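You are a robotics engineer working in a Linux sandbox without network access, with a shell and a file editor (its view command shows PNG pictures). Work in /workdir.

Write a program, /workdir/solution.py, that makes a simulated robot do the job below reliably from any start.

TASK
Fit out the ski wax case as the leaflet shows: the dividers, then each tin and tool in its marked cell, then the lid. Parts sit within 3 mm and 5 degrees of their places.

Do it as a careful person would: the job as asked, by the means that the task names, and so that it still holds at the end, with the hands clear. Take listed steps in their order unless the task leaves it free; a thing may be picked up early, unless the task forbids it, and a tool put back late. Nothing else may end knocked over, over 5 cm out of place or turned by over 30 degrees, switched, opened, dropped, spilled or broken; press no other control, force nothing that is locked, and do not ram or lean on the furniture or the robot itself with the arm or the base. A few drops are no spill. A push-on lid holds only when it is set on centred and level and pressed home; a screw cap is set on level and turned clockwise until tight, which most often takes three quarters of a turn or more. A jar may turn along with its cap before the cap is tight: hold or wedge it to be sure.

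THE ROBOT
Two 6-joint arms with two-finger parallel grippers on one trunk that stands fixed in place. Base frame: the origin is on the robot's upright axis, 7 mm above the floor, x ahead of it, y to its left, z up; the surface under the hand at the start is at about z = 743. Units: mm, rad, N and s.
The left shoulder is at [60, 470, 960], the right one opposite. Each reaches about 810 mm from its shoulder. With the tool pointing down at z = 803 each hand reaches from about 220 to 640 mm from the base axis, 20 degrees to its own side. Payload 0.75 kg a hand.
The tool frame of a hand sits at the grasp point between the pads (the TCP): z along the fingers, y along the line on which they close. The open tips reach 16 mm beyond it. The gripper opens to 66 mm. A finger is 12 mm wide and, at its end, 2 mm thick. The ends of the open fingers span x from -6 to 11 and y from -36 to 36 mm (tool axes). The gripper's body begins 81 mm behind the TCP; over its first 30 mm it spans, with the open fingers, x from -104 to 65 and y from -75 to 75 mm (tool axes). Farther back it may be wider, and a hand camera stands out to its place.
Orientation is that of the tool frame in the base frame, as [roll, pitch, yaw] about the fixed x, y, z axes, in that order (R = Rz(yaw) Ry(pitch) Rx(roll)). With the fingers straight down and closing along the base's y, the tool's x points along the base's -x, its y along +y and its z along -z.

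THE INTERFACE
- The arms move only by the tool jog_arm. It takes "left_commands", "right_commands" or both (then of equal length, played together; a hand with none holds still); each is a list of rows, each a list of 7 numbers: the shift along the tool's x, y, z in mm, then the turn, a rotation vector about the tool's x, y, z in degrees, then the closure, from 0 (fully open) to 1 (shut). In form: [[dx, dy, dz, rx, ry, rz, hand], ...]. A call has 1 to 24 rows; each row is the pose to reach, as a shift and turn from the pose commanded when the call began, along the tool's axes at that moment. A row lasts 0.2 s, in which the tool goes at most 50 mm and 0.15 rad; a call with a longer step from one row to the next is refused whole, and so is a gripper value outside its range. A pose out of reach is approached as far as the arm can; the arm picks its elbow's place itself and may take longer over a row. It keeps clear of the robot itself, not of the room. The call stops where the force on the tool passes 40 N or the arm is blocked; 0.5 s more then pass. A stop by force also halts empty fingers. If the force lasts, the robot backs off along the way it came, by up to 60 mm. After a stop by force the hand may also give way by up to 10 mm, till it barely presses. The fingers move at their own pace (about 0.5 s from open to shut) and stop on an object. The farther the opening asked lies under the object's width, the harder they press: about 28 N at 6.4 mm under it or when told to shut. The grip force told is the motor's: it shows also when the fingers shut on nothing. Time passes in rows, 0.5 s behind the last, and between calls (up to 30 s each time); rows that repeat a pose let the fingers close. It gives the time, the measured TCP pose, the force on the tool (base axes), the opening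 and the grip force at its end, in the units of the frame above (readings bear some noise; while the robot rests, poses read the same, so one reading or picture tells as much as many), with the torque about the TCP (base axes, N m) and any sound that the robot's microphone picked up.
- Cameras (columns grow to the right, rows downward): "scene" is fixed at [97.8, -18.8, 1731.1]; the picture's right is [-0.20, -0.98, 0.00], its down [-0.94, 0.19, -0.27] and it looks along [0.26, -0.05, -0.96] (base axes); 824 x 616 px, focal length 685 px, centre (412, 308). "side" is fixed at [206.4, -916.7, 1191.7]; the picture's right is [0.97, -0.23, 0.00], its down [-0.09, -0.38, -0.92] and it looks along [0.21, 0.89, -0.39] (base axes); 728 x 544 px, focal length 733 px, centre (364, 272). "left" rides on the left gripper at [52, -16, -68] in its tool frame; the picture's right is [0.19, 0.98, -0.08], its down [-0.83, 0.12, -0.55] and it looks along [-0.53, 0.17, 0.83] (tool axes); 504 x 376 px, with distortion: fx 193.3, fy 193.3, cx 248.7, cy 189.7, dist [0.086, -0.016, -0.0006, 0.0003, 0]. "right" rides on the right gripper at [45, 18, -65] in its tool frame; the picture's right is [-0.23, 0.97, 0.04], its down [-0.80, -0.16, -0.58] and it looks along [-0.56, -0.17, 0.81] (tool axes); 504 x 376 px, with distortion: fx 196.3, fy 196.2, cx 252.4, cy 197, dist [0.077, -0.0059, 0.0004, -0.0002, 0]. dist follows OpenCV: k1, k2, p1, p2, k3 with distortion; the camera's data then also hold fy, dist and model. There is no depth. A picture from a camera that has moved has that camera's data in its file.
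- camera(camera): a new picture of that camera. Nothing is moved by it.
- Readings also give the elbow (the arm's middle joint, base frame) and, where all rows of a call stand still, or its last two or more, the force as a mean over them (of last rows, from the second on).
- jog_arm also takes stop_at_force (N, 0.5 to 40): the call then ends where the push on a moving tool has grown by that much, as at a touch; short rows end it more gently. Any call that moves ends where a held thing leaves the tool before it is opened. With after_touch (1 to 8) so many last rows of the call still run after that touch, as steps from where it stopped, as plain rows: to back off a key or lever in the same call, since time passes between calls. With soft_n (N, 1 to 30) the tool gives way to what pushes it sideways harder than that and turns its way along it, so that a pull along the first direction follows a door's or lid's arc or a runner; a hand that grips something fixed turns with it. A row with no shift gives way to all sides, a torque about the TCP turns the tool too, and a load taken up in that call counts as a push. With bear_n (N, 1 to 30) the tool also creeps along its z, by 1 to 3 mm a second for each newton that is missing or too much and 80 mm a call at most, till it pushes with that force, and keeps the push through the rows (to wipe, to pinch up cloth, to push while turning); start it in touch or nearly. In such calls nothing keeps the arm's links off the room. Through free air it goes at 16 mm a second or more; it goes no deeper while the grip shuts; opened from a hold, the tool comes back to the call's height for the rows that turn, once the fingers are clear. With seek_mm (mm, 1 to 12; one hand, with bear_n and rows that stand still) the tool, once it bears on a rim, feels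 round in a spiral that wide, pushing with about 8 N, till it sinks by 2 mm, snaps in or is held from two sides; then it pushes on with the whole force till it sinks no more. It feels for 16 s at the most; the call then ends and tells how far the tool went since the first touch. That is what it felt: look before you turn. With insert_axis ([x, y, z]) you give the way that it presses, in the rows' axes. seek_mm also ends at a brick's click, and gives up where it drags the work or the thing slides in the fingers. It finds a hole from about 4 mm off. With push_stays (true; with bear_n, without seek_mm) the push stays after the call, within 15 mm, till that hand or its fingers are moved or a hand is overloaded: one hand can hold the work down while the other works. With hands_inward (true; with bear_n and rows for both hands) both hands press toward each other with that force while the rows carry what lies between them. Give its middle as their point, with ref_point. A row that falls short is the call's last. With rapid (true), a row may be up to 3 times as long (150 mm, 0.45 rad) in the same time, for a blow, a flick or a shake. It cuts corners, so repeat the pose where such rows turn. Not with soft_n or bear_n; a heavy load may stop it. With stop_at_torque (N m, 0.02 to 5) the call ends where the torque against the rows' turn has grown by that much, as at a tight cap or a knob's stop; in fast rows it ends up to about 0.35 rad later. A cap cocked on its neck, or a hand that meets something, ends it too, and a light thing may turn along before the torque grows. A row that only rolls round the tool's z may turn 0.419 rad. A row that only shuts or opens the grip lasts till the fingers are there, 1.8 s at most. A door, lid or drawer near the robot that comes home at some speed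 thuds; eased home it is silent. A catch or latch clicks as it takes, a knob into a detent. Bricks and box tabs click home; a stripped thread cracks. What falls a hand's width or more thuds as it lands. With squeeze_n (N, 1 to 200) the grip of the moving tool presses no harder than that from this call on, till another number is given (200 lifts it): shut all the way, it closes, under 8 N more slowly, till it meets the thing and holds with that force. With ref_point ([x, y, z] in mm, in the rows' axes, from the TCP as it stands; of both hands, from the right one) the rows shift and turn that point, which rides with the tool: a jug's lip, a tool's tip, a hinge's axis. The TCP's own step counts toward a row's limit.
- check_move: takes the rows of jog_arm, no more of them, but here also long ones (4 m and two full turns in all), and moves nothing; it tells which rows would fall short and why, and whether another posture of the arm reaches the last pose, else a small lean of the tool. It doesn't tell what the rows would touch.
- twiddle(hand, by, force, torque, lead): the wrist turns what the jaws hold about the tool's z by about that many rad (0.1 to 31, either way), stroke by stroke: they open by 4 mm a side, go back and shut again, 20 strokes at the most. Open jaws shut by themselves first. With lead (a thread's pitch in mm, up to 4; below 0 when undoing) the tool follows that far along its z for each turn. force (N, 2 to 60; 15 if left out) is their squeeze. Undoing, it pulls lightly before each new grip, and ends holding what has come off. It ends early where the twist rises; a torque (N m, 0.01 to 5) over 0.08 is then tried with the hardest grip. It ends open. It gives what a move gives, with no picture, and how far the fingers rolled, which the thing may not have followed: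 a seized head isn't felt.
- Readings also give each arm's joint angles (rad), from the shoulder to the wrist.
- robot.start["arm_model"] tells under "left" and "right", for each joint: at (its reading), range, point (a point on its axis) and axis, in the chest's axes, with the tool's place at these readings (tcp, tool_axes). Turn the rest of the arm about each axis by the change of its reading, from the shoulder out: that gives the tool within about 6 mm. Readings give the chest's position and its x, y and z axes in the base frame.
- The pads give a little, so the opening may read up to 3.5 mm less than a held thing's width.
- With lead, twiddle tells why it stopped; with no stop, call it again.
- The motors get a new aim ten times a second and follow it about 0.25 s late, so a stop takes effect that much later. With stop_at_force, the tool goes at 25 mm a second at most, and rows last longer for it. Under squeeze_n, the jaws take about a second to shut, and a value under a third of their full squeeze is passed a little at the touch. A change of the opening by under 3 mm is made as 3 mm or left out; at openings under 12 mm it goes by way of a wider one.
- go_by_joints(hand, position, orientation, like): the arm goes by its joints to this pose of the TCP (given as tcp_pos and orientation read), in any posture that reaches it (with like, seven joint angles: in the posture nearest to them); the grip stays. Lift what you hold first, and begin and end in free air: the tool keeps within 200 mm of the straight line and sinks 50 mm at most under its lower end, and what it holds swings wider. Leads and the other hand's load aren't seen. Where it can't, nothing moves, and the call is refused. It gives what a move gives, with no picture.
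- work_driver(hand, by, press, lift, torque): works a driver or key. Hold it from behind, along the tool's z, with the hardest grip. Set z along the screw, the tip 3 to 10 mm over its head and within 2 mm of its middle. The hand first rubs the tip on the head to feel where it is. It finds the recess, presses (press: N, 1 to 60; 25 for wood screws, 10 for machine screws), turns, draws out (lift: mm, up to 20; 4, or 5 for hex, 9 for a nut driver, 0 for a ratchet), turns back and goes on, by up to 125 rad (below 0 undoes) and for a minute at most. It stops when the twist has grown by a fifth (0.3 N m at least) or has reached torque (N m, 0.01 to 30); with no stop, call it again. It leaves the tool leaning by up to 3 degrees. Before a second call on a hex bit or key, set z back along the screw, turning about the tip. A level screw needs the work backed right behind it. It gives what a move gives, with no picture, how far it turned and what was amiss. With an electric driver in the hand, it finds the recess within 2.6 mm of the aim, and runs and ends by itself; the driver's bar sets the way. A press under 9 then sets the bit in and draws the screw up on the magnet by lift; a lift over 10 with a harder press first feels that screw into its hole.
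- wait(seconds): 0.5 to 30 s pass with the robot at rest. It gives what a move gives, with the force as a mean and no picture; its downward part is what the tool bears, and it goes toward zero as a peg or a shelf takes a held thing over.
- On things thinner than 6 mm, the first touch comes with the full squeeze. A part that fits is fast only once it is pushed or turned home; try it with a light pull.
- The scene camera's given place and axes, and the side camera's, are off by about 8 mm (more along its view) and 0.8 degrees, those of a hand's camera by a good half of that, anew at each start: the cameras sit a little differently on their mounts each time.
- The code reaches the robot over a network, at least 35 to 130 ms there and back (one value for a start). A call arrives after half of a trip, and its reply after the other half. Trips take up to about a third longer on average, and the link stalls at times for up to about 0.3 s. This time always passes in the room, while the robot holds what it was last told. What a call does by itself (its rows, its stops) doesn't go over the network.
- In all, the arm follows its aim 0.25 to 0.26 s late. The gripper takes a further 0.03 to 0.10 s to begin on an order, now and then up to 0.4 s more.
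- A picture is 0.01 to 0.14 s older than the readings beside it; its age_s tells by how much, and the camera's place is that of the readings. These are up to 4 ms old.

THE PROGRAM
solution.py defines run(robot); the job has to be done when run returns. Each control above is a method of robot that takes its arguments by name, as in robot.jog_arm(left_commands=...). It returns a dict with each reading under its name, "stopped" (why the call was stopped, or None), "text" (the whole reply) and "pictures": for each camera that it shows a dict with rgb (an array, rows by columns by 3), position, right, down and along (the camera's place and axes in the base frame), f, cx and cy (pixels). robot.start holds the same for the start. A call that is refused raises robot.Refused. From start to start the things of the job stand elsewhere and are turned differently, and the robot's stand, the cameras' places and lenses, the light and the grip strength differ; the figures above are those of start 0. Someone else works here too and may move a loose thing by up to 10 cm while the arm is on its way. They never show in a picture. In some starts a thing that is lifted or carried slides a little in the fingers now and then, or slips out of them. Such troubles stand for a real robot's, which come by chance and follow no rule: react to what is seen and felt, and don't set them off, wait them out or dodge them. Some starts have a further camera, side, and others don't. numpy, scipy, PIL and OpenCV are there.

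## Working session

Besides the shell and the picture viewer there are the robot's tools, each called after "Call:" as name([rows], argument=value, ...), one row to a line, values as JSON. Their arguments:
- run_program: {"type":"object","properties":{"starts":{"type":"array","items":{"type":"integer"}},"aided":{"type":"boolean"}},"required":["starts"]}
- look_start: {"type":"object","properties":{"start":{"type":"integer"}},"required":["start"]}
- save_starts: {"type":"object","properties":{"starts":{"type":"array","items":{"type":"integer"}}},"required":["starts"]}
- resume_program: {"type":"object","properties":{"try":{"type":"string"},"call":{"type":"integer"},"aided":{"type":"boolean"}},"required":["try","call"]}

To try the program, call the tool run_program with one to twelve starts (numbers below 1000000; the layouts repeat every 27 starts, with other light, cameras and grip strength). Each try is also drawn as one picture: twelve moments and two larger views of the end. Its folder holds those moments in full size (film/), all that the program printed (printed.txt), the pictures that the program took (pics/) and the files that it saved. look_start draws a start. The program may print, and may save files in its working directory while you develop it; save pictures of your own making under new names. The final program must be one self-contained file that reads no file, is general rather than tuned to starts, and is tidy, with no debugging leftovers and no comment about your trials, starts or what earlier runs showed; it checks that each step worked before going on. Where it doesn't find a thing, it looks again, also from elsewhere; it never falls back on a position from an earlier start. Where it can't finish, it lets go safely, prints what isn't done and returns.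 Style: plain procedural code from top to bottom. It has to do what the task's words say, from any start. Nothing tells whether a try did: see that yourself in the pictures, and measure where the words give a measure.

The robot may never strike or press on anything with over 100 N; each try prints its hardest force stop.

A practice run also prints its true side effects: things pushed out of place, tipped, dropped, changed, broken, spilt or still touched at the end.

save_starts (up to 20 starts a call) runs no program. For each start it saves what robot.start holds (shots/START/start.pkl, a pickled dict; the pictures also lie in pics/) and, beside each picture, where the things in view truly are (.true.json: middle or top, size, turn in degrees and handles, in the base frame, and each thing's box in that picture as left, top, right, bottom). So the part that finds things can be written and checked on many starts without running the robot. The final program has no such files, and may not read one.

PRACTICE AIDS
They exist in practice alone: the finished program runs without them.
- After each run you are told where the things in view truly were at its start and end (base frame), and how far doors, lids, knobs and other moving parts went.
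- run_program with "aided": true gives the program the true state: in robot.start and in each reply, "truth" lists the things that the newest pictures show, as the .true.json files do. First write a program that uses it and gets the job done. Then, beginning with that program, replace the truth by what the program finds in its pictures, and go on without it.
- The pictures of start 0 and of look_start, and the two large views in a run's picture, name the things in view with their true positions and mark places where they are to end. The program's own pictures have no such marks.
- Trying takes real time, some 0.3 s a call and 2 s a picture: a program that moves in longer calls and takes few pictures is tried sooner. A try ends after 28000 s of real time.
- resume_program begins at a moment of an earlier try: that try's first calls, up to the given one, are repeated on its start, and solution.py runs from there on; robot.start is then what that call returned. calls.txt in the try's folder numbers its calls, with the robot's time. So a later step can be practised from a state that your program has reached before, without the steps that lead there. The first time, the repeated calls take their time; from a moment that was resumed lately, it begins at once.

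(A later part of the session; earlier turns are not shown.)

```bash
cd /workdir && cat src/c_arms.py src/d_survey.py
```

```text
# ---------------------------------------------------------------- the arms

LOWER = np.array([-3.0, -1.7, .45, -2.2, .25, -2.95])
UPPER = np.array([3.0, 1.19, 2.7, 2.2, 2.1, 2.95])
UPPER_ARM, ELBOW_SET, FOREARM, HAND = np.hypot(59.55, 300), np.arctan2(59.55, 300), 300, 199.8
OPEN, SHOULDER_HEIGHT = 66, 205
# A finger's cross-sections from the tip up: z, the span in x, and the span in y outward from its pad.
FINGER_SECTIONS = [(16, (-2, 9), (0, 2.5)), (-5, (-10.5, 15), (0, 11)), (-38, (-12, 25), (1, 24)),
                   (-52, (-14, 25), (1, 27)), (-81, (-20, 15), (1, 27))]
FINGER = np.concatenate([grid(xs, ys, [z]) for z, xs, ys in FINGER_SECTIONS])
# The rest of the hand as boxes in the tool frame: rail, camera, the block opposite it, and the wrist.
HAND_BOXES = [((-25, 25), (-76, 76), (-112, -80)), ((30, 70), (-30, 30), (-90, -58)),
              ((-106, -20), (-30, 30), (-150, -80)), ((-50, 60), (-45, 45), (-230, -110))]
HAND_BALLS = np.array([[0, 0, -150, 58], [0, 0, -100, 55], [0, 0, -50, 55], [0, 0, -8, 42], [0, 50, -96, 38],
                       [0, -50, -96, 38], [-68, 0, -115, 56], [52, 0, -85, 45]])
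# How far an arm may differ from its readings: base shift and turn, joint zeros, joint flex, camera shift and turn.
ARM_SPREAD = np.r_[[15] * 3, .008, .008, .02, .01, .018, .014, .04, .03, .04, [.004] * 4, [3.5] * 3, [.005] * 3]


def forward(q):
    q = np.moveaxis(q, -1, 0)
    return (turn('z', q[0]) @ turn('y', q[1] + ELBOW_SET) @ shift(z=UPPER_ARM) @ turn('y', q[2] - ELBOW_SET)
            @ shift(z=FOREARM) @ turn('z', q[3]) @ turn('y', q[4]) @ turn('z', q[5]) @ shift(z=HAND))


def backward(T, least_bend=0.0):
    """The joint angles for a tool pose; with least_bend, those of the nearest pose that keeps the elbow so bent."""
    x, y, z = np.moveaxis(T[..., :3, 3] - HAND * T[..., :3, 2], -1, 0)
    bend = np.arccos(np.clip((x * x + y * y + z * z - UPPER_ARM ** 2 - FOREARM ** 2) / (2 * UPPER_ARM * FOREARM), -1, 1))
    able = np.maximum(bend, least_bend)
    lean = np.arctan2(np.hypot(x, y), z) - np.arctan2(FOREARM * np.sin(able), UPPER_ARM + FOREARM * np.cos(able))
    W = turn('y', -lean - able) @ turn('z', -np.arctan2(y, x)) @ T
    return np.stack([np.arctan2(y, x), lean - ELBOW_SET, bend + ELBOW_SET, np.arctan2(W[..., 1, 2], W[..., 0, 2]),
                     np.arccos(np.clip(W[..., 2, 2], -1, 1)), np.arctan2(W[..., 2, 1], -W[..., 2, 0])], -1)


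def weight_torque(q):
    """What the arm's own weight puts on each joint, in N m."""
    q = np.moveaxis(q, -1, 0)
    s, c = np.sin(q[1] + q[2]), np.cos(q[1] + q[2])
    elbow = 3.68 * s + .71 * (c * np.cos(q[3]) * np.sin(q[4]) + s * np.cos(q[4]))
    return np.stack([0 * s, elbow + 6.3 * np.sin(q[1] + ELBOW_SET), elbow, -.71 * s * np.sin(q[3]) * np.sin(q[4]),
                     .71 * (s * np.cos(q[3]) * np.cos(q[4]) + c * np.sin(q[4])), 0 * s], -1)


def joint_error(arm, q):
    return arm['errors'][6:12] + np.r_[0, arm['errors'][12:16], 0] * weight_torque(q)


def tool_pose(arm, q=None):
    """Where the tool truly is at these joint readings."""
    q = arm['q'] if q is None else q
    return arm['base'] @ twist(arm['errors'][:6]) @ forward(q + joint_error(arm, q))


def joints_for(arm, T):
    q = backward(inv(arm['base'] @ twist(arm['errors'][:6])) @ T, LOWER[2] - ELBOW_SET - .03)
    return q - joint_error(arm, q - joint_error(arm, q))


def joint_room(q):
    return np.minimum(q - LOWER, UPPER - q).min(-1)


def camera_mount(arm):
    return nudged(arm['mount'], arm['errors'][16:])


def read_pose(reply, name):
    T = shift(*reply[name + '_tcp_pos'])
    T[:3, :3] = Rotation.from_euler('xyz', reply[name + '_orientation']).as_matrix()
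    return T


def make_arm(start, name, side):
    return dict(name=name, side=side, shoulder=shift(*np.add(start['chest position'], [60, 470 * side, 0])),
                mount=inv(read_pose(start, name)) @ camera_pose(start['pictures'][name]),
                errors=np.zeros(len(ARM_SPREAD)), gains=np.ones(3), opening=OPEN, held=None, parked=False)


def take_readings(job, reply):
    for arm in job['arms']:
        arm['q'] = backward(inv(arm['shoulder']) @ read_pose(reply, arm['name']))
        arm['width'] = reply[arm['name'] + '_gripper_width']
        arm['force'] = np.array(reply[arm['name'] + '_contact_force'])
        if arm['held']:
            arm['held']['T'] = tool_pose(arm) @ arm['hold']
    return reply['stopped']


def go_by_joints(job, arm, q):
    """A move through free air, after which the commanded pose is known afresh."""
    T = arm['shoulder'] @ forward(q)
    like = np.insert(q * [-arm['side'], 1, 1, -arm['side'], 1, -arm['side']], 2, 0)
    try:
        reply = job['robot'].go_by_joints(hand=arm['name'], position=T[:3, 3].tolist(), like=like.tolist(),
                                          orientation=Rotation.from_matrix(T[:3, :3]).as_euler('xyz').tolist())
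    except job['robot'].Refused:
        note('REFUSED go_by_joints')  #DBG
        return False
    arm['command'] = q
    return not take_readings(job, reply)


def send(job, arm, commands):
    """Plays joint commands as rows. False if the robot refused or stopped them."""
    rows = [arm['command']]
    for q in commands:
        step = untwist(inv(forward(rows[-1])) @ forward(q))
        rows += list(np.linspace(rows[-1], q, int(max(norm(step[:3]) / 45, norm(step[3:]) / .135)) + 2)[1:])
    arm['parked'] = False
    for k in range(1, len(rows), 24):
        steps = untwist(inv(forward(arm['command'])) @ forward(np.array(rows[k:k + 24]))) / np.repeat([1, DEG], 3)
        steps = np.c_[steps, np.full(len(steps), np.clip(1 - arm['opening'] / OPEN, 0, 1))]
        try:
            stopped = take_readings(job, job['robot'].jog_arm(**{arm['name'] + '_commands': steps.tolist()}))
        except job['robot'].Refused:
            note('REFUSED jog_arm')  #DBG
            return False
        if stopped:
            arm['command'] = arm['q']
            go_by_joints(job, arm, np.clip(joints_for(arm, shift(z=15) @ tool_pose(arm)), LOWER, UPPER))
            return False
        arm['command'] = rows[k:k + 24][-1]
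    return True


def friction(q):
    """How far each joint rests from its command under the arm's weight, and its play to either side of that."""
    load = weight_torque(q)
    return (-([0, 3.5, 0, 0, 0, 0] + [0, 2.8, 1.8, 0, 0, 0] * load) / 1000,
            ([2.7, 8, 8, 2.5, 4.5, 2.5] + [0, 1.7, 0, 0, 0, 0] * load) / 1000)


def follow(job, arm, path):
    """Takes the joints along a path, with each command led by what the joint loses to weight and friction."""
    lead, last, commands = arm['command'] - arm['q'], arm['q'], []
    for q in np.clip(path, LOWER - .03, UPPER + .03):
        sag, play = friction(q)
        missing = sag + np.sign(q - last) * play - lead
        lead = lead + missing * np.minimum(abs(q - last) / np.where(missing * (q - last) > 0, .003, .04), 1)
        commands.append(np.clip(q + lead, LOWER - .045, UPPER + .03))
        last = q
    return send(job, arm, commands)


def line(A, B, step):
    """Poses from after A up to B, at most step mm apart."""
    v = np.r_[B[:3, 3] - A[:3, 3], untwist(B @ inv(A))[3:]]
    count = int(max(norm(v[:3]), 300 * norm(v[3:])) / step) + 1
    return np.array([nudged(A, v * k / count) for k in range(1, count + 1)])


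def move(job, arm, T, step=20, within=None):
    """A straight move; with within, it is repeated until the tool is that near its aim sideways."""
    for _ in range(6 if within else 1):
        if not follow(job, arm, joints_for(arm, line(tool_pose(arm), T, step))):
            return False
        miss, askew = tool_pose(arm)[:3, 3] - T[:3, 3], untwist(tool_pose(arm) @ inv(T))[3:]
        note('   move', within, miss, askew / DEG)  #DBG
        if not within or norm(miss) > 15 or norm(np.r_[miss * [1, 1, .3], askew * [20, 20, 60]]) < within:
            break
    return True


def set_fingers(job, arm, opening):
    arm['opening'] = opening
    return send(job, arm, [arm['command']] * 2)


def hand_view(job, arm):
    picture = job['robot'].camera(camera=arm['name'])['pictures'][arm['name']]
    view = placed_hand_view(arm, picture, arm['q'])
    if not other_arm(job, arm)['parked']:
        mask_arm(view, other_arm(job, arm))
    return view


def placed_hand_view(arm, picture, q):
    view = make_view(picture, tool_pose(arm, q) @ camera_mount(arm), arm['gains'])
    for side in (-1, 1):
        mask_out(view, apply(tool_pose(arm, q), (FINGER + Y * arm['width'] / 2) * [1, side, 1]))
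    return view


def scene_view(job):
    view = make_view(job['robot'].camera(camera='scene')['pictures']['scene'], job['scene pose'], job['scene gains'])
    for arm in job['arms']:
        mask_arm(view, arm)
    return view


def other_arm(job, arm):
    return job['arms'][arm is job['arms'][0]]


def joint_places(arm, q):
    """Where the shoulder, elbow and wrist are."""
    elbow = arm['base'] @ turn('z', q[0]) @ turn('y', q[1] + ELBOW_SET) @ shift(z=UPPER_ARM)
    return [T[:3, 3] for T in (arm['base'], elbow, tool_pose(arm, q) @ shift(z=-HAND))]


def mask_arm(view, arm):
    T = tool_pose(arm)
    joints = [grid(*[(-45, 45)] * 3) + place for place in joint_places(arm, arm['q'])]
    bodies = [apply(T, grid(*span)) for span in HAND_BOXES] + [np.vstack(joints[:2]), np.vstack(joints[1:])]
    bodies += [apply(T, (FINGER + Y * arm['width'] / 2) * [1, side, 1]) for side in (-1, 1)]
    if arm['held'] and arm['parked']:
        bodies.append(apply(arm['held']['T'], arm['held']['shape']['corners']))
    for corners in bodies:
        if apply(inv(view['T']), corners)[:, 2].min() > 10:
            mask_out(view, corners)


def arms_apart(arm, q, other, other_q):
    """About how far apart the two arms are in these postures."""
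    def spheres(arm, q):
        shoulder, elbow, wrist = joint_places(arm, q)
        return np.r_[np.linspace(shoulder, elbow, 5), np.linspace(elbow, wrist, 7), apply(tool_pose(arm, q), HAND_BALLS[:, :3])]
    radii = np.r_[[52] * 12, HAND_BALLS[:, 3]]
    return (norm(spheres(arm, q)[:, None] - spheres(other, other_q)) - radii - radii[:, None]).min()


def looking_poses(arm, target, distances, slants, ahead):
    """Tool poses from which the hand's camera sees the target at that angle ahead of the fingers' direction."""
    side, slant, distance, roll = grid(np.arange(0, 360, 30) * DEG, slants, distances, np.arange(0, 360, 30) * DEG).T
    return (shift(*target) @ turn('z', side) @ turn('y', slant) @ shift(z=distance) @ turn('z', roll)
            @ turn('y', np.pi + ahead) @ shift(*-camera_mount(arm)[:3, 3]))


# ---------------------------------------------------------------- calibration and survey

def level(T, z):
    return shift(*T[:2, 3], z) @ turn('z', heading(T))


def set_scale(job, scale):
    shapes = make_shapes(scale)
    job['scale'] = scale
    for thing in job['parts'] + [job[kind] for kind in FIXTURES + ('case',)]:
        thing['shape'] = shapes[thing['kind']]


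def solve_arms(job, arms):
    """Fits the arms' errors to their sightings of the case. Gives the kit's size factor and each sighting's miss."""
    def misses(u):
        parts = []
        for arm, errors in zip(arms, u[1:].reshape(len(arms), -1)):
            arm['errors'] = errors * ARM_SPREAD
            q, seen = (np.array(part) for part in zip(*arm['sightings']))
            seen[:, :3, 3] *= 1 + .03 * u[0]
            parts.append(untwist(inv(job['case']['T']) @ tool_pose(arm, q) @ camera_mount(arm) @ seen))
        return np.r_[(np.concatenate(parts) / [.25, .25, .4, .003, .003, .0015]).ravel(), u]

    u = np.concatenate([[0]] + [arm['errors'] / ARM_SPREAD for arm in arms])
    u = least_squares(misses, u, max_nfev=3).x
    u = least_squares(misses, u, max_nfev=10, loss='cauchy', f_scale=3).x
    return 1 + .03 * u[0], norm(misses(u)[:-len(u)].reshape(-1, 6))


def sight_case(job, arm, q, picture):
    """Notes where a picture shows the case, first where the arm's model expects it and then farther round."""
    case, view = job['case'], placed_hand_view(arm, picture, q)
    guesses = [dict(case), dict(case, T=find_labels(view, case['T'], 70, np.arange(-9, 10, 3) * DEG, job['scale'])[1])]
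    for guess, spread in itertools.product(guesses, ([3, 3, 5, .03, .03, .02], [1, 1, 2, .02, .02, .01])):
        guess['T'] = fit([view], guess, [], spread)
    best = max(guesses, key=lambda guess: edge_match([view], guess, []))
    if colour_match([view], best, [])[1] > .45 and edge_match([view], best, []) > .58:
        arm['sightings'].append((q, inv(view['T']) @ best['T']))


def register_scene(job, view):
    """Corrects the scene camera's pose by the board's plane and the case's place, and finds the board."""
    case, board, scale = job['case'], job['board'], job['scale']
    seen = fit([view], case, [], [3, 3, 15, .008, .008, .02])
    green = dict(view, rgb=np.dstack([100 * likeness(view['rgb'], 'felt')] * 3).astype(np.float32))
    felt = dict(shape=make_shape(scale, [block(703, 293, 0, .1)], pitch=15))
    guesses = [fit([green], dict(felt, T=level(seen, seen[2, 3] - 15) @ turn('z', angle) @ shift(x, y)), [],
                   [10, 10, 6, .005, .005, .025]) for x, y, angle in grid([0, -30, 30], [35, 5, 65], [0, -.07, .07])]
    T = max(guesses, key=lambda T: edge_match([green], dict(felt, T=T), []))
    for picture, spread in ((green, [3, 3, 8, .006, .01, .006]), (view, [1, 1, 4, .008, .006, .002])):
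        T = fit([picture], dict(felt, T=T), [], spread)
    T = T @ shift(z=-board['shape']['half'][2])
    board['T'] = level(T, -board['shape']['half'][2])
    view['T'], seen = board['T'] @ inv(T) @ view['T'], board['T'] @ inv(T) @ seen
    seen = fit([view], dict(case, T=level(seen, RIM / 2 * scale)), [], [3, 3, 0, 0, 0, .02])
    board['T'], view['T'] = case['T'] @ inv(seen) @ board['T'], case['T'] @ inv(seen) @ view['T']
    job['scene pose'] = view['T']
    job['leaflet']['T'] = board['T'] @ shift(0, 180, -4) @ turn('x', 65 * DEG) @ shift(0, 175 * scale, -13)
    job['stands']['T'] = board['T'] @ shift(*np.multiply([-235, -52.5, 8.5], scale))


def white_balance(job, views):
    """Colour gains that make the leaflet's paper grey in these views."""
    leaflet = job['leaflet']
    points = apply(leaflet['T'], grid(np.linspace(-.7, .7, 20), np.linspace(-.8, .3, 14), [1]) * leaflet['shape']['half'])
    rgb = np.concatenate([sample(view['rgb'], project(view, points[in_sight(view, points, [])])) for view in views])
    if len(rgb) < 60:
        return np.ones(3)
    paper = np.median(rgb[rgb.min(1) >= np.median(rgb.min(1))], 0) + 1
    return np.minimum(paper.max() / paper, 1.3) ** .8


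def ground_under(job, T):
    """The height of the felt or the table under a pose."""
    spot = apply(inv(job['board']['T']), T[:3, 3])
    return 0 if (abs(spot) < job['board']['shape']['half'])[:2].all() else TABLE * job['scale']


def lowest(thing):
    return apply(thing['T'], thing['shape']['corners'])[..., 2].min(-1)


def others_than(job, thing):
    return [other for other in job['parts'] + [job['case']] if other is not thing and other['T'] is not None]


def overlaps(a, b):
    def enters(one, other):
        depth = depth_outside(other['shape'], apply(inv(other['T']) @ one['T'], one['shape']['faces'][:, :3] * .8))
        thin = (one['kind'] in DIVIDERS) + (other['kind'] in DIVIDERS)
        return (depth < (-3, -1, 8)[thin]).mean() > (.12, .12, .2)[thin]
    near = norm(a['T'][:3, 3] - b['T'][:3, 3]) < norm(a['shape']['half']) + norm(b['shape']['half'])
    return near and (enters(a, b) or enters(b, a))


def over_case(job, T, margin=0):
    return (abs(apply(inv(job['case']['T']), T[:3, 3])) < job['case']['shape']['half'] + margin)[:2].all()


def fallen_poses(kind):
    return [turn('x', np.pi / 2), turn('y', np.pi / 2)][:dict(lid=0, tin=1, long=1, short=1).get(kind, 2)]


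def weigh(job, views, thing, T, spread):
    """A guess that the thing is at about T, with how well the views bear it out."""
    guess = dict(thing, T=T)
    others = [other for other in others_than(job, thing) if other['kind'] == 'case' or not overlaps(guess, other)]
    lean = .025 * spread if thing['kind'] == 'flask' else .002 * spread
    guess['T'] = fit(views[:1], guess, others, [spread, spread, 0, lean, lean, .6 * spread / thing['shape']['half'].max()])
    matches, shares = [], []
    for view in views:
        seen = dict(guess, T=fit([view], guess, others, [1.5, 1.5, 1, .01, .01, .01]))
        colour, share = colour_match([view], seen, others)
        spill = overflow(view, seen, others) * (.5 if thing['kind'] in DIVIDERS else .25) if 'novel' in view else 0
        matches.append(edge_match([view], seen, others) * colour * (1 - spill))
        shares.append(share ** 2 * (1 if view['dist'] is None else 2))
    doubt = max(0, .3 - sum(shares))
    guess['match'] = (np.dot(matches, shares) + doubt * (thing['match'] if T is thing['T'] else 0)) / (sum(shares) + doubt)
    return guess


def new_guesses(job, views, thing, rest):
    board, eye, guesses = job['board'], views[0]['T'][:3, 3], []
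    unexplained = dict(views[0], free=views[0]['free'].copy())
    for other in [job['leaflet']] + ([] if thing['lifted'] else [job['case']]):
        mask_out(unexplained, apply(other['T'], other['shape']['corners'] * (.92 if other is job['leaflet'] else 1)), 3)
    for T in outline_candidates(unexplained, thing, rest, level(board['T'], 0) @ shift(y=55), (410, 275)):
        ray = T[:3, 3] - eye
        for ground in (FLOOR, RIM)[:2 * thing['lifted']] if over_case(job, T) else (ground_under(job, T),):
            guess = weigh(job, views, thing, shift(*ray * ground / ray[2]) @ T, 5)
            guess['match'] *= (1 if rest[2, 2] > .9 else .85) * (.8 if over_case(job, T) else 1)
            guess['match'] *= np.interp((abs(apply(inv(board['T']), T[:3, 3]) - 40 * Y)[:2] - [370, 240]).max(), (0, 60), (1, .5))
            if thing['kind'] == 'lid' or not any(overlaps(guess, part) for part in job['parts'] if part['seated']):
                guesses.append(guess)
    return guesses


def best_together(options):
    """Takes one guess or None from each list, so that no two overlap and they match best as a whole."""
    clashes, beam = {}, [(0, [])]
    for guesses in options:
        grown = [(total, chosen + [None]) for total, chosen in beam]
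        for (total, chosen), guess in itertools.product(beam, [guess for guess in guesses if guess['match'] > .25]):
            for other in filter(None, chosen):
                if (id(guess), id(other)) not in clashes:
                    clashes[id(guess), id(other)] = overlaps(guess, other)
            if not any(clashes[id(guess), id(other)] for other in filter(None, chosen)):
                grown.append((total + (guess['match'] - .25) * (3 if guess['kind'] == 'lid' else 1), chosen + [guess]))
        beam = sorted(grown, key=lambda entry: -entry[0])[:400]
    return beam[0][1]


def sure_match(thing):
    """The match from which a guess is trusted; more is asked after setbacks."""
    return min(.45 + .04 * thing['setbacks'], .65)


def survey(job, views):
    """Confirms where the loose parts are, and searches the first view for any that are not. None means not found."""
    loose = [thing for thing in job['parts'] if not thing['seated'] and thing is not job['worker']['held']]
    guesses = {thing['name']: [] for thing in loose}
    mark_backdrop(views[0], job['board'], others_than(job, None))
    for thing, other in itertools.product(loose, loose):
        if other['T'] is not None and (other is thing or thing['kind'] == other['kind'] == 'tin' and len(views) > 1):
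            guess = weigh(job, views, thing, other['T'], 2)
            moved = norm(apply(guess['T'] - other['T'], thing['shape']['corners'])).max() > 4
            guesses[thing['name']].append(guess if moved else dict(guess, T=other['T']))
    chosen = best_together([guesses[thing['name']] for thing in loose])
    unsure = guesses
    for fallen in (False, True):
        unsure = {thing['name']: thing for thing, guess in zip(loose, chosen) if thing['name'] in unsure
                  and (not guess or guess['match'] < sure_match(thing) + .1 * fallen or fallen and thing['lifted'])}
        for thing in unsure.values():
            for rest in fallen_poses(thing['kind']) if fallen else [np.eye(4)]:
                guesses[thing['name']] += new_guesses(job, views, thing, rest)
        chosen = best_together([guesses[thing['name']] for thing in loose])
    for thing, guess in zip(loose, chosen):
        thing['T'], thing['match'] = (guess['T'], guess['match']) if guess else (None, 0)
```

```bash
cd /workdir && cat src/e_plan.py src/f_ready.py
```

```text
# ---------------------------------------------------------------- planning

PAD = shift(3.75, 0, 10)
HOVER = 75


def hand_points(opening):
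    """Points over the hand's surface in the tool frame, and the room that each should keep."""
    rings = FINGER.reshape(-1, 4, 3)[:, [0, 1, 3, 2]]
    rings = np.concatenate([np.linspace(*rings[:2], 6, endpoint=False), np.linspace(*rings[1:3], 8), rings[3:]])
    finger = np.linspace(rings, np.roll(rings, 1, 1), 3, endpoint=False).reshape(-1, 3) + Y * opening / 2
    body = np.concatenate([grid(*[np.linspace(a, b, int((b - a) / 25) + 2) for a, b in span]) for span in HAND_BOXES])
    return np.r_[finger, finger * [1, -1, 1], body], np.r_[np.zeros(2 * len(finger)), np.full(len(body), 5)]


def room(job, points, margins, things):
    """The least distance from the points to the table, the fixtures and the things, up to 30 mm."""
    least = min((points[:, 2] - margins).min() - TABLE * job['scale'], 30)
    for thing in things + [job[kind] for kind in FIXTURES]:
        local = apply(inv(thing['T']), points)
        near = (abs(local) < thing['shape']['half'] + 30).all(1)
        if near.any():
            least = min(least, (depth_outside(thing['shape'], local[near]) - margins[near]).min())
    return least


def symmetries(thing):
    return turn('z', np.arange(0, 360, dict(tin=15, long=360).get(thing['kind'], 180)) * DEG)


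def seat(job, thing):
    height = thing['shape']['half'][2] + (FLOOR - RIM / 2) * job['scale']
    return (job['case']['T'] @ shift(*np.multiply(thing['cell'], job['scale']), height)
            @ turn('z', (thing['kind'] == 'short') * np.pi / 2))


def grasps(job, thing):
    """Tool poses in the thing's frame, each with the width between the pads and a cost.

    The hand may lean about the line of closing; to reach a far block, it may also stand askew to its faces."""
    around, square = grid(range(0, 180, 15), [0]), [(0, 0)]
    askew = np.r_[grid([0, -12, 12, -22, 22], [0]), grid([0], [-12, 12, -24, 24])]
    width, *choices, turns = {'long': (5, [-13, 19, -26, 32, -58, 58], [8.5], [(0, 0), (180, 0)]),
                              'short': (5, [0, -8, 8, -36, 36, -50, 50], [8.5], square),
                              'tin': (36, [0], [15, 9, 38], square),
                              'flask': (25, [0], [10], around),
                              'lid': (26, [0], [13, 10], around),
                              }.get(thing['kind'], (36, [0, -15, 15, -27, 27], [14, 8], askew))
    x, depth, k, lean = grid(*choices, range(len(turns)), np.arange(-150, 151, 7.5)).T
    bearing, roll = np.array(turns)[k.astype(int)].T
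    poses = (shift(x * job['scale'], 0, thing['shape']['half'][2] - depth) @ turn('z', bearing * DEG)
             @ turn('x', roll * DEG) @ turn('y', np.pi + lean * DEG) @ inv(PAD))
    skew, widths = (abs(bearing) + abs(roll)) * (turns is askew), np.full(len(poses), np.inf)
    for extra in range(0, 20, 3):
        points, margins = hand_points(width * job['scale'] + extra + 2)
        tried = (widths == np.inf) & (skew >= extra)
        tried[tried] = (depth_outside(thing['shape'], apply(poses[tried], points[::2])) > margins[::2]).all(1)
        widths[tried] = width * job['scale'] + extra
    costs = (x / 40) ** 2 + np.minimum(abs(depth - depth[0]) / 8, 1) + skew / 3
    return poses[widths < OPEN], widths[widths < OPEN], costs[widths < OPEN]


def posture_cost(arm, poses):
    """How awkward it is to work at these tool poses and above them; infinite where the arm can't."""
    cost, slant = np.full(poses.shape[:-2], np.inf), np.arccos(np.clip(-poses[..., 2, 2], -1, 1))
    able = (slant < 70 * DEG) & (abs(poses[..., 2, 1]) < .6)
    able[able] = apply(poses[able], np.concatenate([grid(*span) for span in HAND_BOXES]))[..., 2].min(1) > 0
    q, high = joints_for(arm, poses[able]), joints_for(arm, shift(z=45) @ poses[able])
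    spare = np.minimum(joint_room(q), joint_room(high))
    cost[able] = np.where(spare > 0, (slant[able] / .6) ** 2 + (poses[able][:, 2, 1] / .25) ** 2
                          + (np.maximum(.35 - spare, 0) / .2) ** 2 + .03 * q[:, 5] ** 2, np.inf)
    return cost


def finger_room(job, thing, T, width, gaps=(7, 4.5, 3)):
    """The best opening at this tool pose, with the cost of how tight it is there."""
    best = (np.inf, 0)
    for gap in gaps:
        narrow = 5 / gap ** 1.5 - 5 / gaps[0] ** 1.5
        if narrow < best[0] and width + 2 * gap < OPEN:
            points, margins = hand_points(width + 2 * gap)
            spare = room(job, apply(T, points), margins, others_than(job, thing))
            if spare > .5:
                best = min(best, (narrow + max(5 / spare ** 1.5 - .15, 0), width + 2 * gap))
    return best


def plan_carry(job, thing, goals, stops=()):
    """The first carry on the cheapest way to one of the goals; the thing may be set down at the stops. Or None.

    Each setback that the thing has had stirs the costs more, so that another hand or grasp gets its turn."""
    G, widths, grasp_costs = grasps(job, thing)
    worker, rng = job['worker'], np.random.default_rng(thing['setbacks'])
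    if worker['held']:
        G, widths, grasp_costs = np.r_[G, [inv(worker['hold'])]], np.r_[widths, worker['width']], np.r_[grasp_costs, 0]
    places = np.array([thing['T'], *goals, *stops])[:, None] @ symmetries(thing)
    tools = places[:, :, None] @ G
    costs = np.stack([posture_cost(arm, tools) + grasp_costs / 2 for arm in job['arms']], -1)
    costs += .4 * thing['setbacks'] * (rng.random((len(G), 2)) + rng.random(2))
    if worker['held']:
        costs[0] = np.inf
        costs[0, 0, -1, int(worker is job['arms'][1])] = 0
    is_goal, openings = np.isin(range(len(places)), range(1, len(goals) + 1)), {}
    while True:
        reach, to_go = costs.min(1), np.where(is_goal, 0, np.inf)
        for _ in range(5 if len(stops) else 1):
            onward = (reach + to_go[:, None, None])[1:]
            total = reach + onward.min(0, initial=np.inf)
            to_go = np.where(is_goal, 0, total.min((1, 2)) + 3)
        if to_go[0] == np.inf:
            return None
        place, way = 0, []
        while not is_goal[place]:
            k, arm = np.unravel_index(total[place].argmin(), total.shape[1:])
            for place in (place, 1 + onward[:, k, arm].argmin()):
                way.append(((place, costs[place, :, k, arm].argmin(), k), arm))
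        untried = {key for key, _ in way if key not in openings}
        for key in untried:
            tightness, openings[key] = finger_room(job, thing, tools[key], widths[key[2]],
                                                   (5, 3, 2) if is_goal[key[0]] else (7, 4.5, 3))
            costs[key] += tightness + (9 if is_goal[key[0]] and grasp_costs[key[2]] > 3.5 else 0)
        if not untried:
            (start, arm), (end, _) = way[:2]
            return dict(thing=thing, arm=job['arms'][arm], grasp=G[start[2]], width=widths[start[2]],
                        start=places[start[:2]], goal=places[end[:2]], release=openings[end], cost=to_go[0] - 3)


def free_stops(job, view, thing):
    """Poses on bare felt in which the thing would rest, near the middle where both arms reach."""
    half, board, spots, stops = thing['shape']['half'], job['board'], [], []
    mark_backdrop(view, board, others_than(job, None))
    taken = ((view['novel'] > .6) | (view['free'] == 0)).astype(np.float32)
    taken = cv2.morphologyEx(taken, cv2.MORPH_OPEN, np.ones((2, 2)))
    rests = turn('y', [0] if thing['T'][2, 2] > .7 or thing['kind'] in DIVIDERS else [0, np.pi / 2])
    places = apply(board['T'], grid(np.arange(-330, 331, 15), np.arange(-135, 136, 10), [0]))
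    for x, y, _ in sorted(places, key=lambda p: np.hypot(p[0] - 60, abs(p[1]) + 470)):
        if len(spots) < 16 and all(np.hypot(x - a, y - b) > 20 + 3 * len(spots) for a, b in spots):
            for rest in rests:
                size = abs(rest[:3, :3]) @ half
                turns = np.arange(0, 360 / len(symmetries(thing)) if rest[2, 2] > .9 else 360, 15) * DEG
                poses = shift(x, y, size[2]) @ turn('z', heading(board['T']) + turns)
                footprint = grid(*[np.linspace(-h - 6, h + 6, int(h / 1.5) + 6) for h in size[:2]], [-size[2]])
                poses = poses[sample(taken, project(view, apply(poses, footprint))).max(1) < .5]
                poses = poses[(abs(apply(inv(board['T']) @ poses, footprint)) < board['shape']['half'])[..., :2].all((1, 2))]
                stops += list(poses @ rest)
                if len(poses) and (x, y) not in spots:
                    spots.append((x, y))
    return stops


def travel(job, arm, T):
    """Takes the hand, and what it holds, to a pose in free air by way of a height that clears everything."""
    points, margins = hand_points(arm['width'])
    points, margins = points[::3], margins[::3]
    if arm['held']:
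        load = apply(arm['hold'], arm['held']['shape']['edges'][::3, :3])
        points, margins = np.r_[points, load], np.r_[margins, np.zeros(len(load))]
    start, goal, things = tool_pose(arm), np.clip(joints_for(arm, T), LOWER, UPPER), others_than(job, arm['held'])
    count = int(max(norm(T[:3, 3] - start[:3, 3]) / 30, abs(goal - arm['q']).max() / .11)) + 2
    direct = tool_pose(arm, np.linspace(arm['q'], goal, count + 1))
    needed = min([16] + [room(job, apply(P, points), margins, things) - 2 for P in (start, T)])
    for height in (0, 50, 80, 110, 140, 170):
        poses = shift(z=np.maximum(height - apply(direct, points)[..., 2].min(1), 0)) @ direct
        if all(room(job, apply(P, points), margins, things) >= needed for P in poses):
            break
    poses = np.concatenate([line(start, poses[0], 25), poses[1:], line(poses[-1], direct[-1], 25)])
    return follow(job, arm, joints_for(arm, poses))


def park(job, arm):
    """Takes the arm aside, out of the scene camera's view and the other arm's way."""
    if not arm['parked']:
        travel(job, arm, tool_pose(arm, parked_joints(arm)))
        arm['parked'] = go_by_joints(job, arm, parked_joints(arm))


def aim_camera(job, arm, target, slants, dislike, other_postures):
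    """Brings the hand's camera to where it sees the target, from a direction that it doesn't dislike much."""
    poses = looking_poses(arm, target, (190, 230, 280, 340, 410), np.multiply(slants, DEG), 20 * DEG)
    q, eyes = joints_for(arm, poses), (poses @ camera_mount(arm))[:, :3, 3] - target
    points, margins = hand_points(OPEN)
    costs = norm(eyes) / 100 + 2 * abs(poses[:, 2, 1]) + .05 * q[:, 5] ** 2 + dislike(unit(eyes))
    able = (joint_room(q) > .08) & (apply(poses, points[::5])[..., 2].min(1) > 95) & (costs < 10)
    for k in sorted(np.flatnonzero(able), key=lambda k: costs[k]):
        gaps = (arms_apart(arm, mine, other_arm(job, arm), theirs)
                for mine in np.linspace(q[k], arm['q'], 8) for theirs in other_postures)
        if all(gap > 20 for gap in gaps) and room(job, apply(poses[k], points), margins, others_than(job, None)) > 20:
            note('  aim_camera', arm['name'], eyes[k], costs[k])  #DBG
            arm['opening'] = OPEN
            return travel(job, arm, poses[k])
    return False


def park_both(job):
    for arm in sorted(job['arms'], key=lambda arm: arm is job['worker']):
        park(job, arm)


def stand_by(job, arm, goal):
    """Brings the other hand's camera to where it sees the held thing go to its goal."""
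    kind = arm['held']['kind']
    target = np.r_[(goal[:2, 3] + job['case']['T'][:2, 3]) / 2, 40]
    working = joints_for(arm, shift(z=np.array([0, HOVER])) @ goal @ inv(arm['hold']))

    def dislike(eyes):
        along = (eyes @ goal[:3, 0]) ** 2
        return 3 * along * (kind in DIVIDERS) + 6 * abs(along - (eyes @ goal[:3, 1]) ** 2) * (kind == 'lid')

    return aim_camera(job, other_arm(job, arm), target, (58, 68) if kind == 'lid' else (45, 58), dislike, working)


def glance(job, target, slants, side=Z):
    """A view of the target from about that side, by whichever hand gets there; as a list that may be empty."""
    for arm in sorted(job['arms'], key=lambda arm: norm(arm['base'][:3, 3] - target - 150 * side)):
        other = other_arm(job, arm)
        park(job, other)
        if aim_camera(job, arm, target, slants, lambda eyes: 10 * (1 - eyes @ side), [other['q']]):
            return [hand_view(job, arm)]
    return []


def parked_joints(arm):
    return backward(turn('z', .2 * arm['side']) @ shift(260, 0, 120) @ turn('y', np.pi))


# ---------------------------------------------------------------- getting ready

def calibration_postures(job, arm):
    """Ten postures, as unlike each other as may be, from which the hand's camera sees the case."""
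    poses = looking_poses(arm, job['case']['T'][:3, 3], (200, 270), np.array([0, 18, 36]) * DEG, 12 * DEG)
    q = joints_for(arm, poses)
    q = q[(joint_room(q) > .12) & (abs(q[:, [3, 5]]) < [1.1, 2.6]).all(1) & (poses[:, 2, 3] > 135) & (poses[:, 2, 2] < -.72)
          & (apply(inv(job['case']['T']), poses[:, :3, 3])[:, 1] < 50)]
    weighted, chosen = q * [2, 2, 1.5, 1.5, 1.5, .7], [0]
    for _ in range(10):
        chosen.append(norm(weighted[:, None] - weighted[chosen]).min(1).argmax())
    return sorted(q[chosen[1:]], key=lambda posture: posture[5])


def calibrate(job):
    """Finds the case, and by it the true poses of both arms and all cameras, and the kit's size. False if that fails."""
    case, picture = job['case'], job['robot'].camera(camera='scene')['pictures']['scene']
    lowering = shift(z=SHOULDER_HEIGHT - job['arms'][0]['shoulder'][2, 3])
    view = make_view(picture, lowering @ camera_pose(picture))
    value, case['T'] = find_labels(view, shift(420, 0, RIM / 2 * job['scale']), 330, np.arange(0, 360, 5) * DEG, job['scale'])
    if value < .45:
        return False
    shots = []
    for arm in job['arms']:
        arm.update(base=lowering @ arm['shoulder'], sightings=[], errors=0 * ARM_SPREAD, gains=np.ones(3))
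        for q in calibration_postures(job, arm):
            step = untwist(inv(forward(arm['q'])) @ forward(q))
            count = int(max(norm(step[:3]) / 38, norm(step[3:]) / .12, abs(q - arm['q']).max() / .12)) + 3
            poses = tool_pose(arm, np.linspace(arm['q'], q, count)[1:])
            poses[:, 2, 3] = np.maximum(poses[:, 2, 3], 135)
            follow(job, arm, joints_for(arm, poses))
            shots.append((arm, job['robot'].camera(camera=arm['name'])['pictures'][arm['name']], arm['q']))
            sight_case(job, arm, arm['q'], shots[-1][1])
            if arm['sightings']:
                solve_arms(job, [arm])
        rise(job, arm, 160)
        arm['parked'] = go_by_joints(job, arm, parked_joints(arm))
        if len(arm['sightings']) < 6:
            return False
    factor, misses = solve_arms(job, job['arms'])
    growth = shift(z=RIM / 2 * job['scale'] * (factor - 1))
    case['T'] = growth @ case['T']
    for arm in job['arms']:
        arm['base'] = growth @ arm['base']
    set_scale(job, job['scale'] * factor)
    register_scene(job, view)
    job['scene gains'] = white_balance(job, [view])
    for arm in job['arms']:
        arm['gains'] = white_balance(job, [placed_hand_view(*shot) for shot in shots if shot[0] is arm])
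    note('calibrated', job['scale'], len(misses), np.percentile(misses, [50, 80, 100]), edge_match([view], job['board'], []))  #DBG
    return np.percentile(misses, 80) < 6


def look_over(job):
    """With both arms aside, brings the case and all parts up to date. Gives the scene's view."""
    park_both(job)
    still_held(job['worker'])
    view = scene_view(job)
    find_case(job, view)
    for thing in job['parts']:
        if thing['seated'] and thing['kind'] not in DIVIDERS:
            colour, share = colour_match([view], thing, others_than(job, thing))
            thing['seated'] = share < .3 or max(colour, edge_match([view], thing, others_than(job, thing))) > .35
            if not thing['seated']: note('UNSEATED', thing['name'])  #DBG
    survey(job, [view] + job.pop('vain look', []))
    snap(job, 'survey', [view], [round(t['match'], 2) for t in job['parts'] if not t['seated']])  #DBG
    return view


def look_closer(job, view, thing):
    """Looks with the hands' cameras for a thing that is in doubt: where it seems to be, then all over the table."""
    spots, views = list(apply(job['board']['T'], grid([-230, 0, 230], [130, -70], [20]))), [view]
    for target in spots if thing['T'] is None else [thing['T'][:3, 3]] + spots:
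        if thing['match'] < sure_match(thing):
            views = glance(job, target, (0, 15, 30, 45)) + views
            survey(job, views)
            snap(job, 'closer', views[:1], thing['name'], thing['match'])  #DBG


def find_case(job, view):
    """Checks in the scene's view that the case is where it was, and searches round there if not."""
    case, others = filled_case(job)

    def trial(T, spread):
        guess = dict(case, T=fit([view], dict(case, T=T), others, [spread, spread, 0, 0, 0, spread / 150]))
        return edge_match([view], guess, others) * colour_match([view], guess, others)[0], guess['T']

    if job['parts'][-1]['T'] is not None and over_case(job, job['parts'][-1]['T']):
        return
    value, T = trial(case['T'], 3)
    note('find_case', value, untwist(inv(case['T']) @ T))  #DBG
    if value < .42:
        starts = [nudged(case['T'], [x, y, 0, 0, 0, angle]) for x, y, angle in
                  grid(range(-100, 101, 25), range(-100, 101, 25), np.arange(-.5, .51, .25)) if np.hypot(x, y) < 115]
        found, elsewhere = trial(max((trial(start, 12) for start in starts), key=lambda entry: entry[0])[1], 3)
        note('SEARCHED', found, untwist(inv(case['T']) @ elsewhere))  #DBG
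        T = elsewhere if found > value + .08 else T
    if norm(apply(T - case['T'], case['shape']['corners'])).max() > 3:
        move_case(job, T)


def filled_case(job):
    """The case as one body with all that is seated in it, and the other things."""
    case, shape = job['case'], dict(job['case']['shape'], rounding=.5)
    for thing in job['parts']:
        if thing['seated']:
            T, own = inv(case['T']) @ thing['T'], thing['shape']
            R, t = T[:3, :3].T, T[:3, 3]
            shape['first'] = shape['first'] + [k + len(shape['normals']) for k in own['first']]
            added = dict(normals=own['normals'] @ R, offsets=own['offsets'] + own['normals'] @ R @ t,
                         edges=own['edges'] @ block_diag(R, R, R, R, 1, 1) + np.pad(t, (0, 11)),
                         faces=own['faces'] @ block_diag(R, R) + np.pad(t, (0, 3)),
                         colours=[colour or thing['colour'] for colour in own['colours']])
            shape.update({key: np.concatenate([shape[key], added[key]]) for key in added})
    return dict(case, shape=shape), [thing for thing in others_than(job, case) if not thing['seated']]


def move_case(job, T):
    for thing in job['parts']:
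        if thing['seated']:
            thing['T'] = T @ inv(job['case']['T']) @ thing['T']
    job['case']['T'] = T
```

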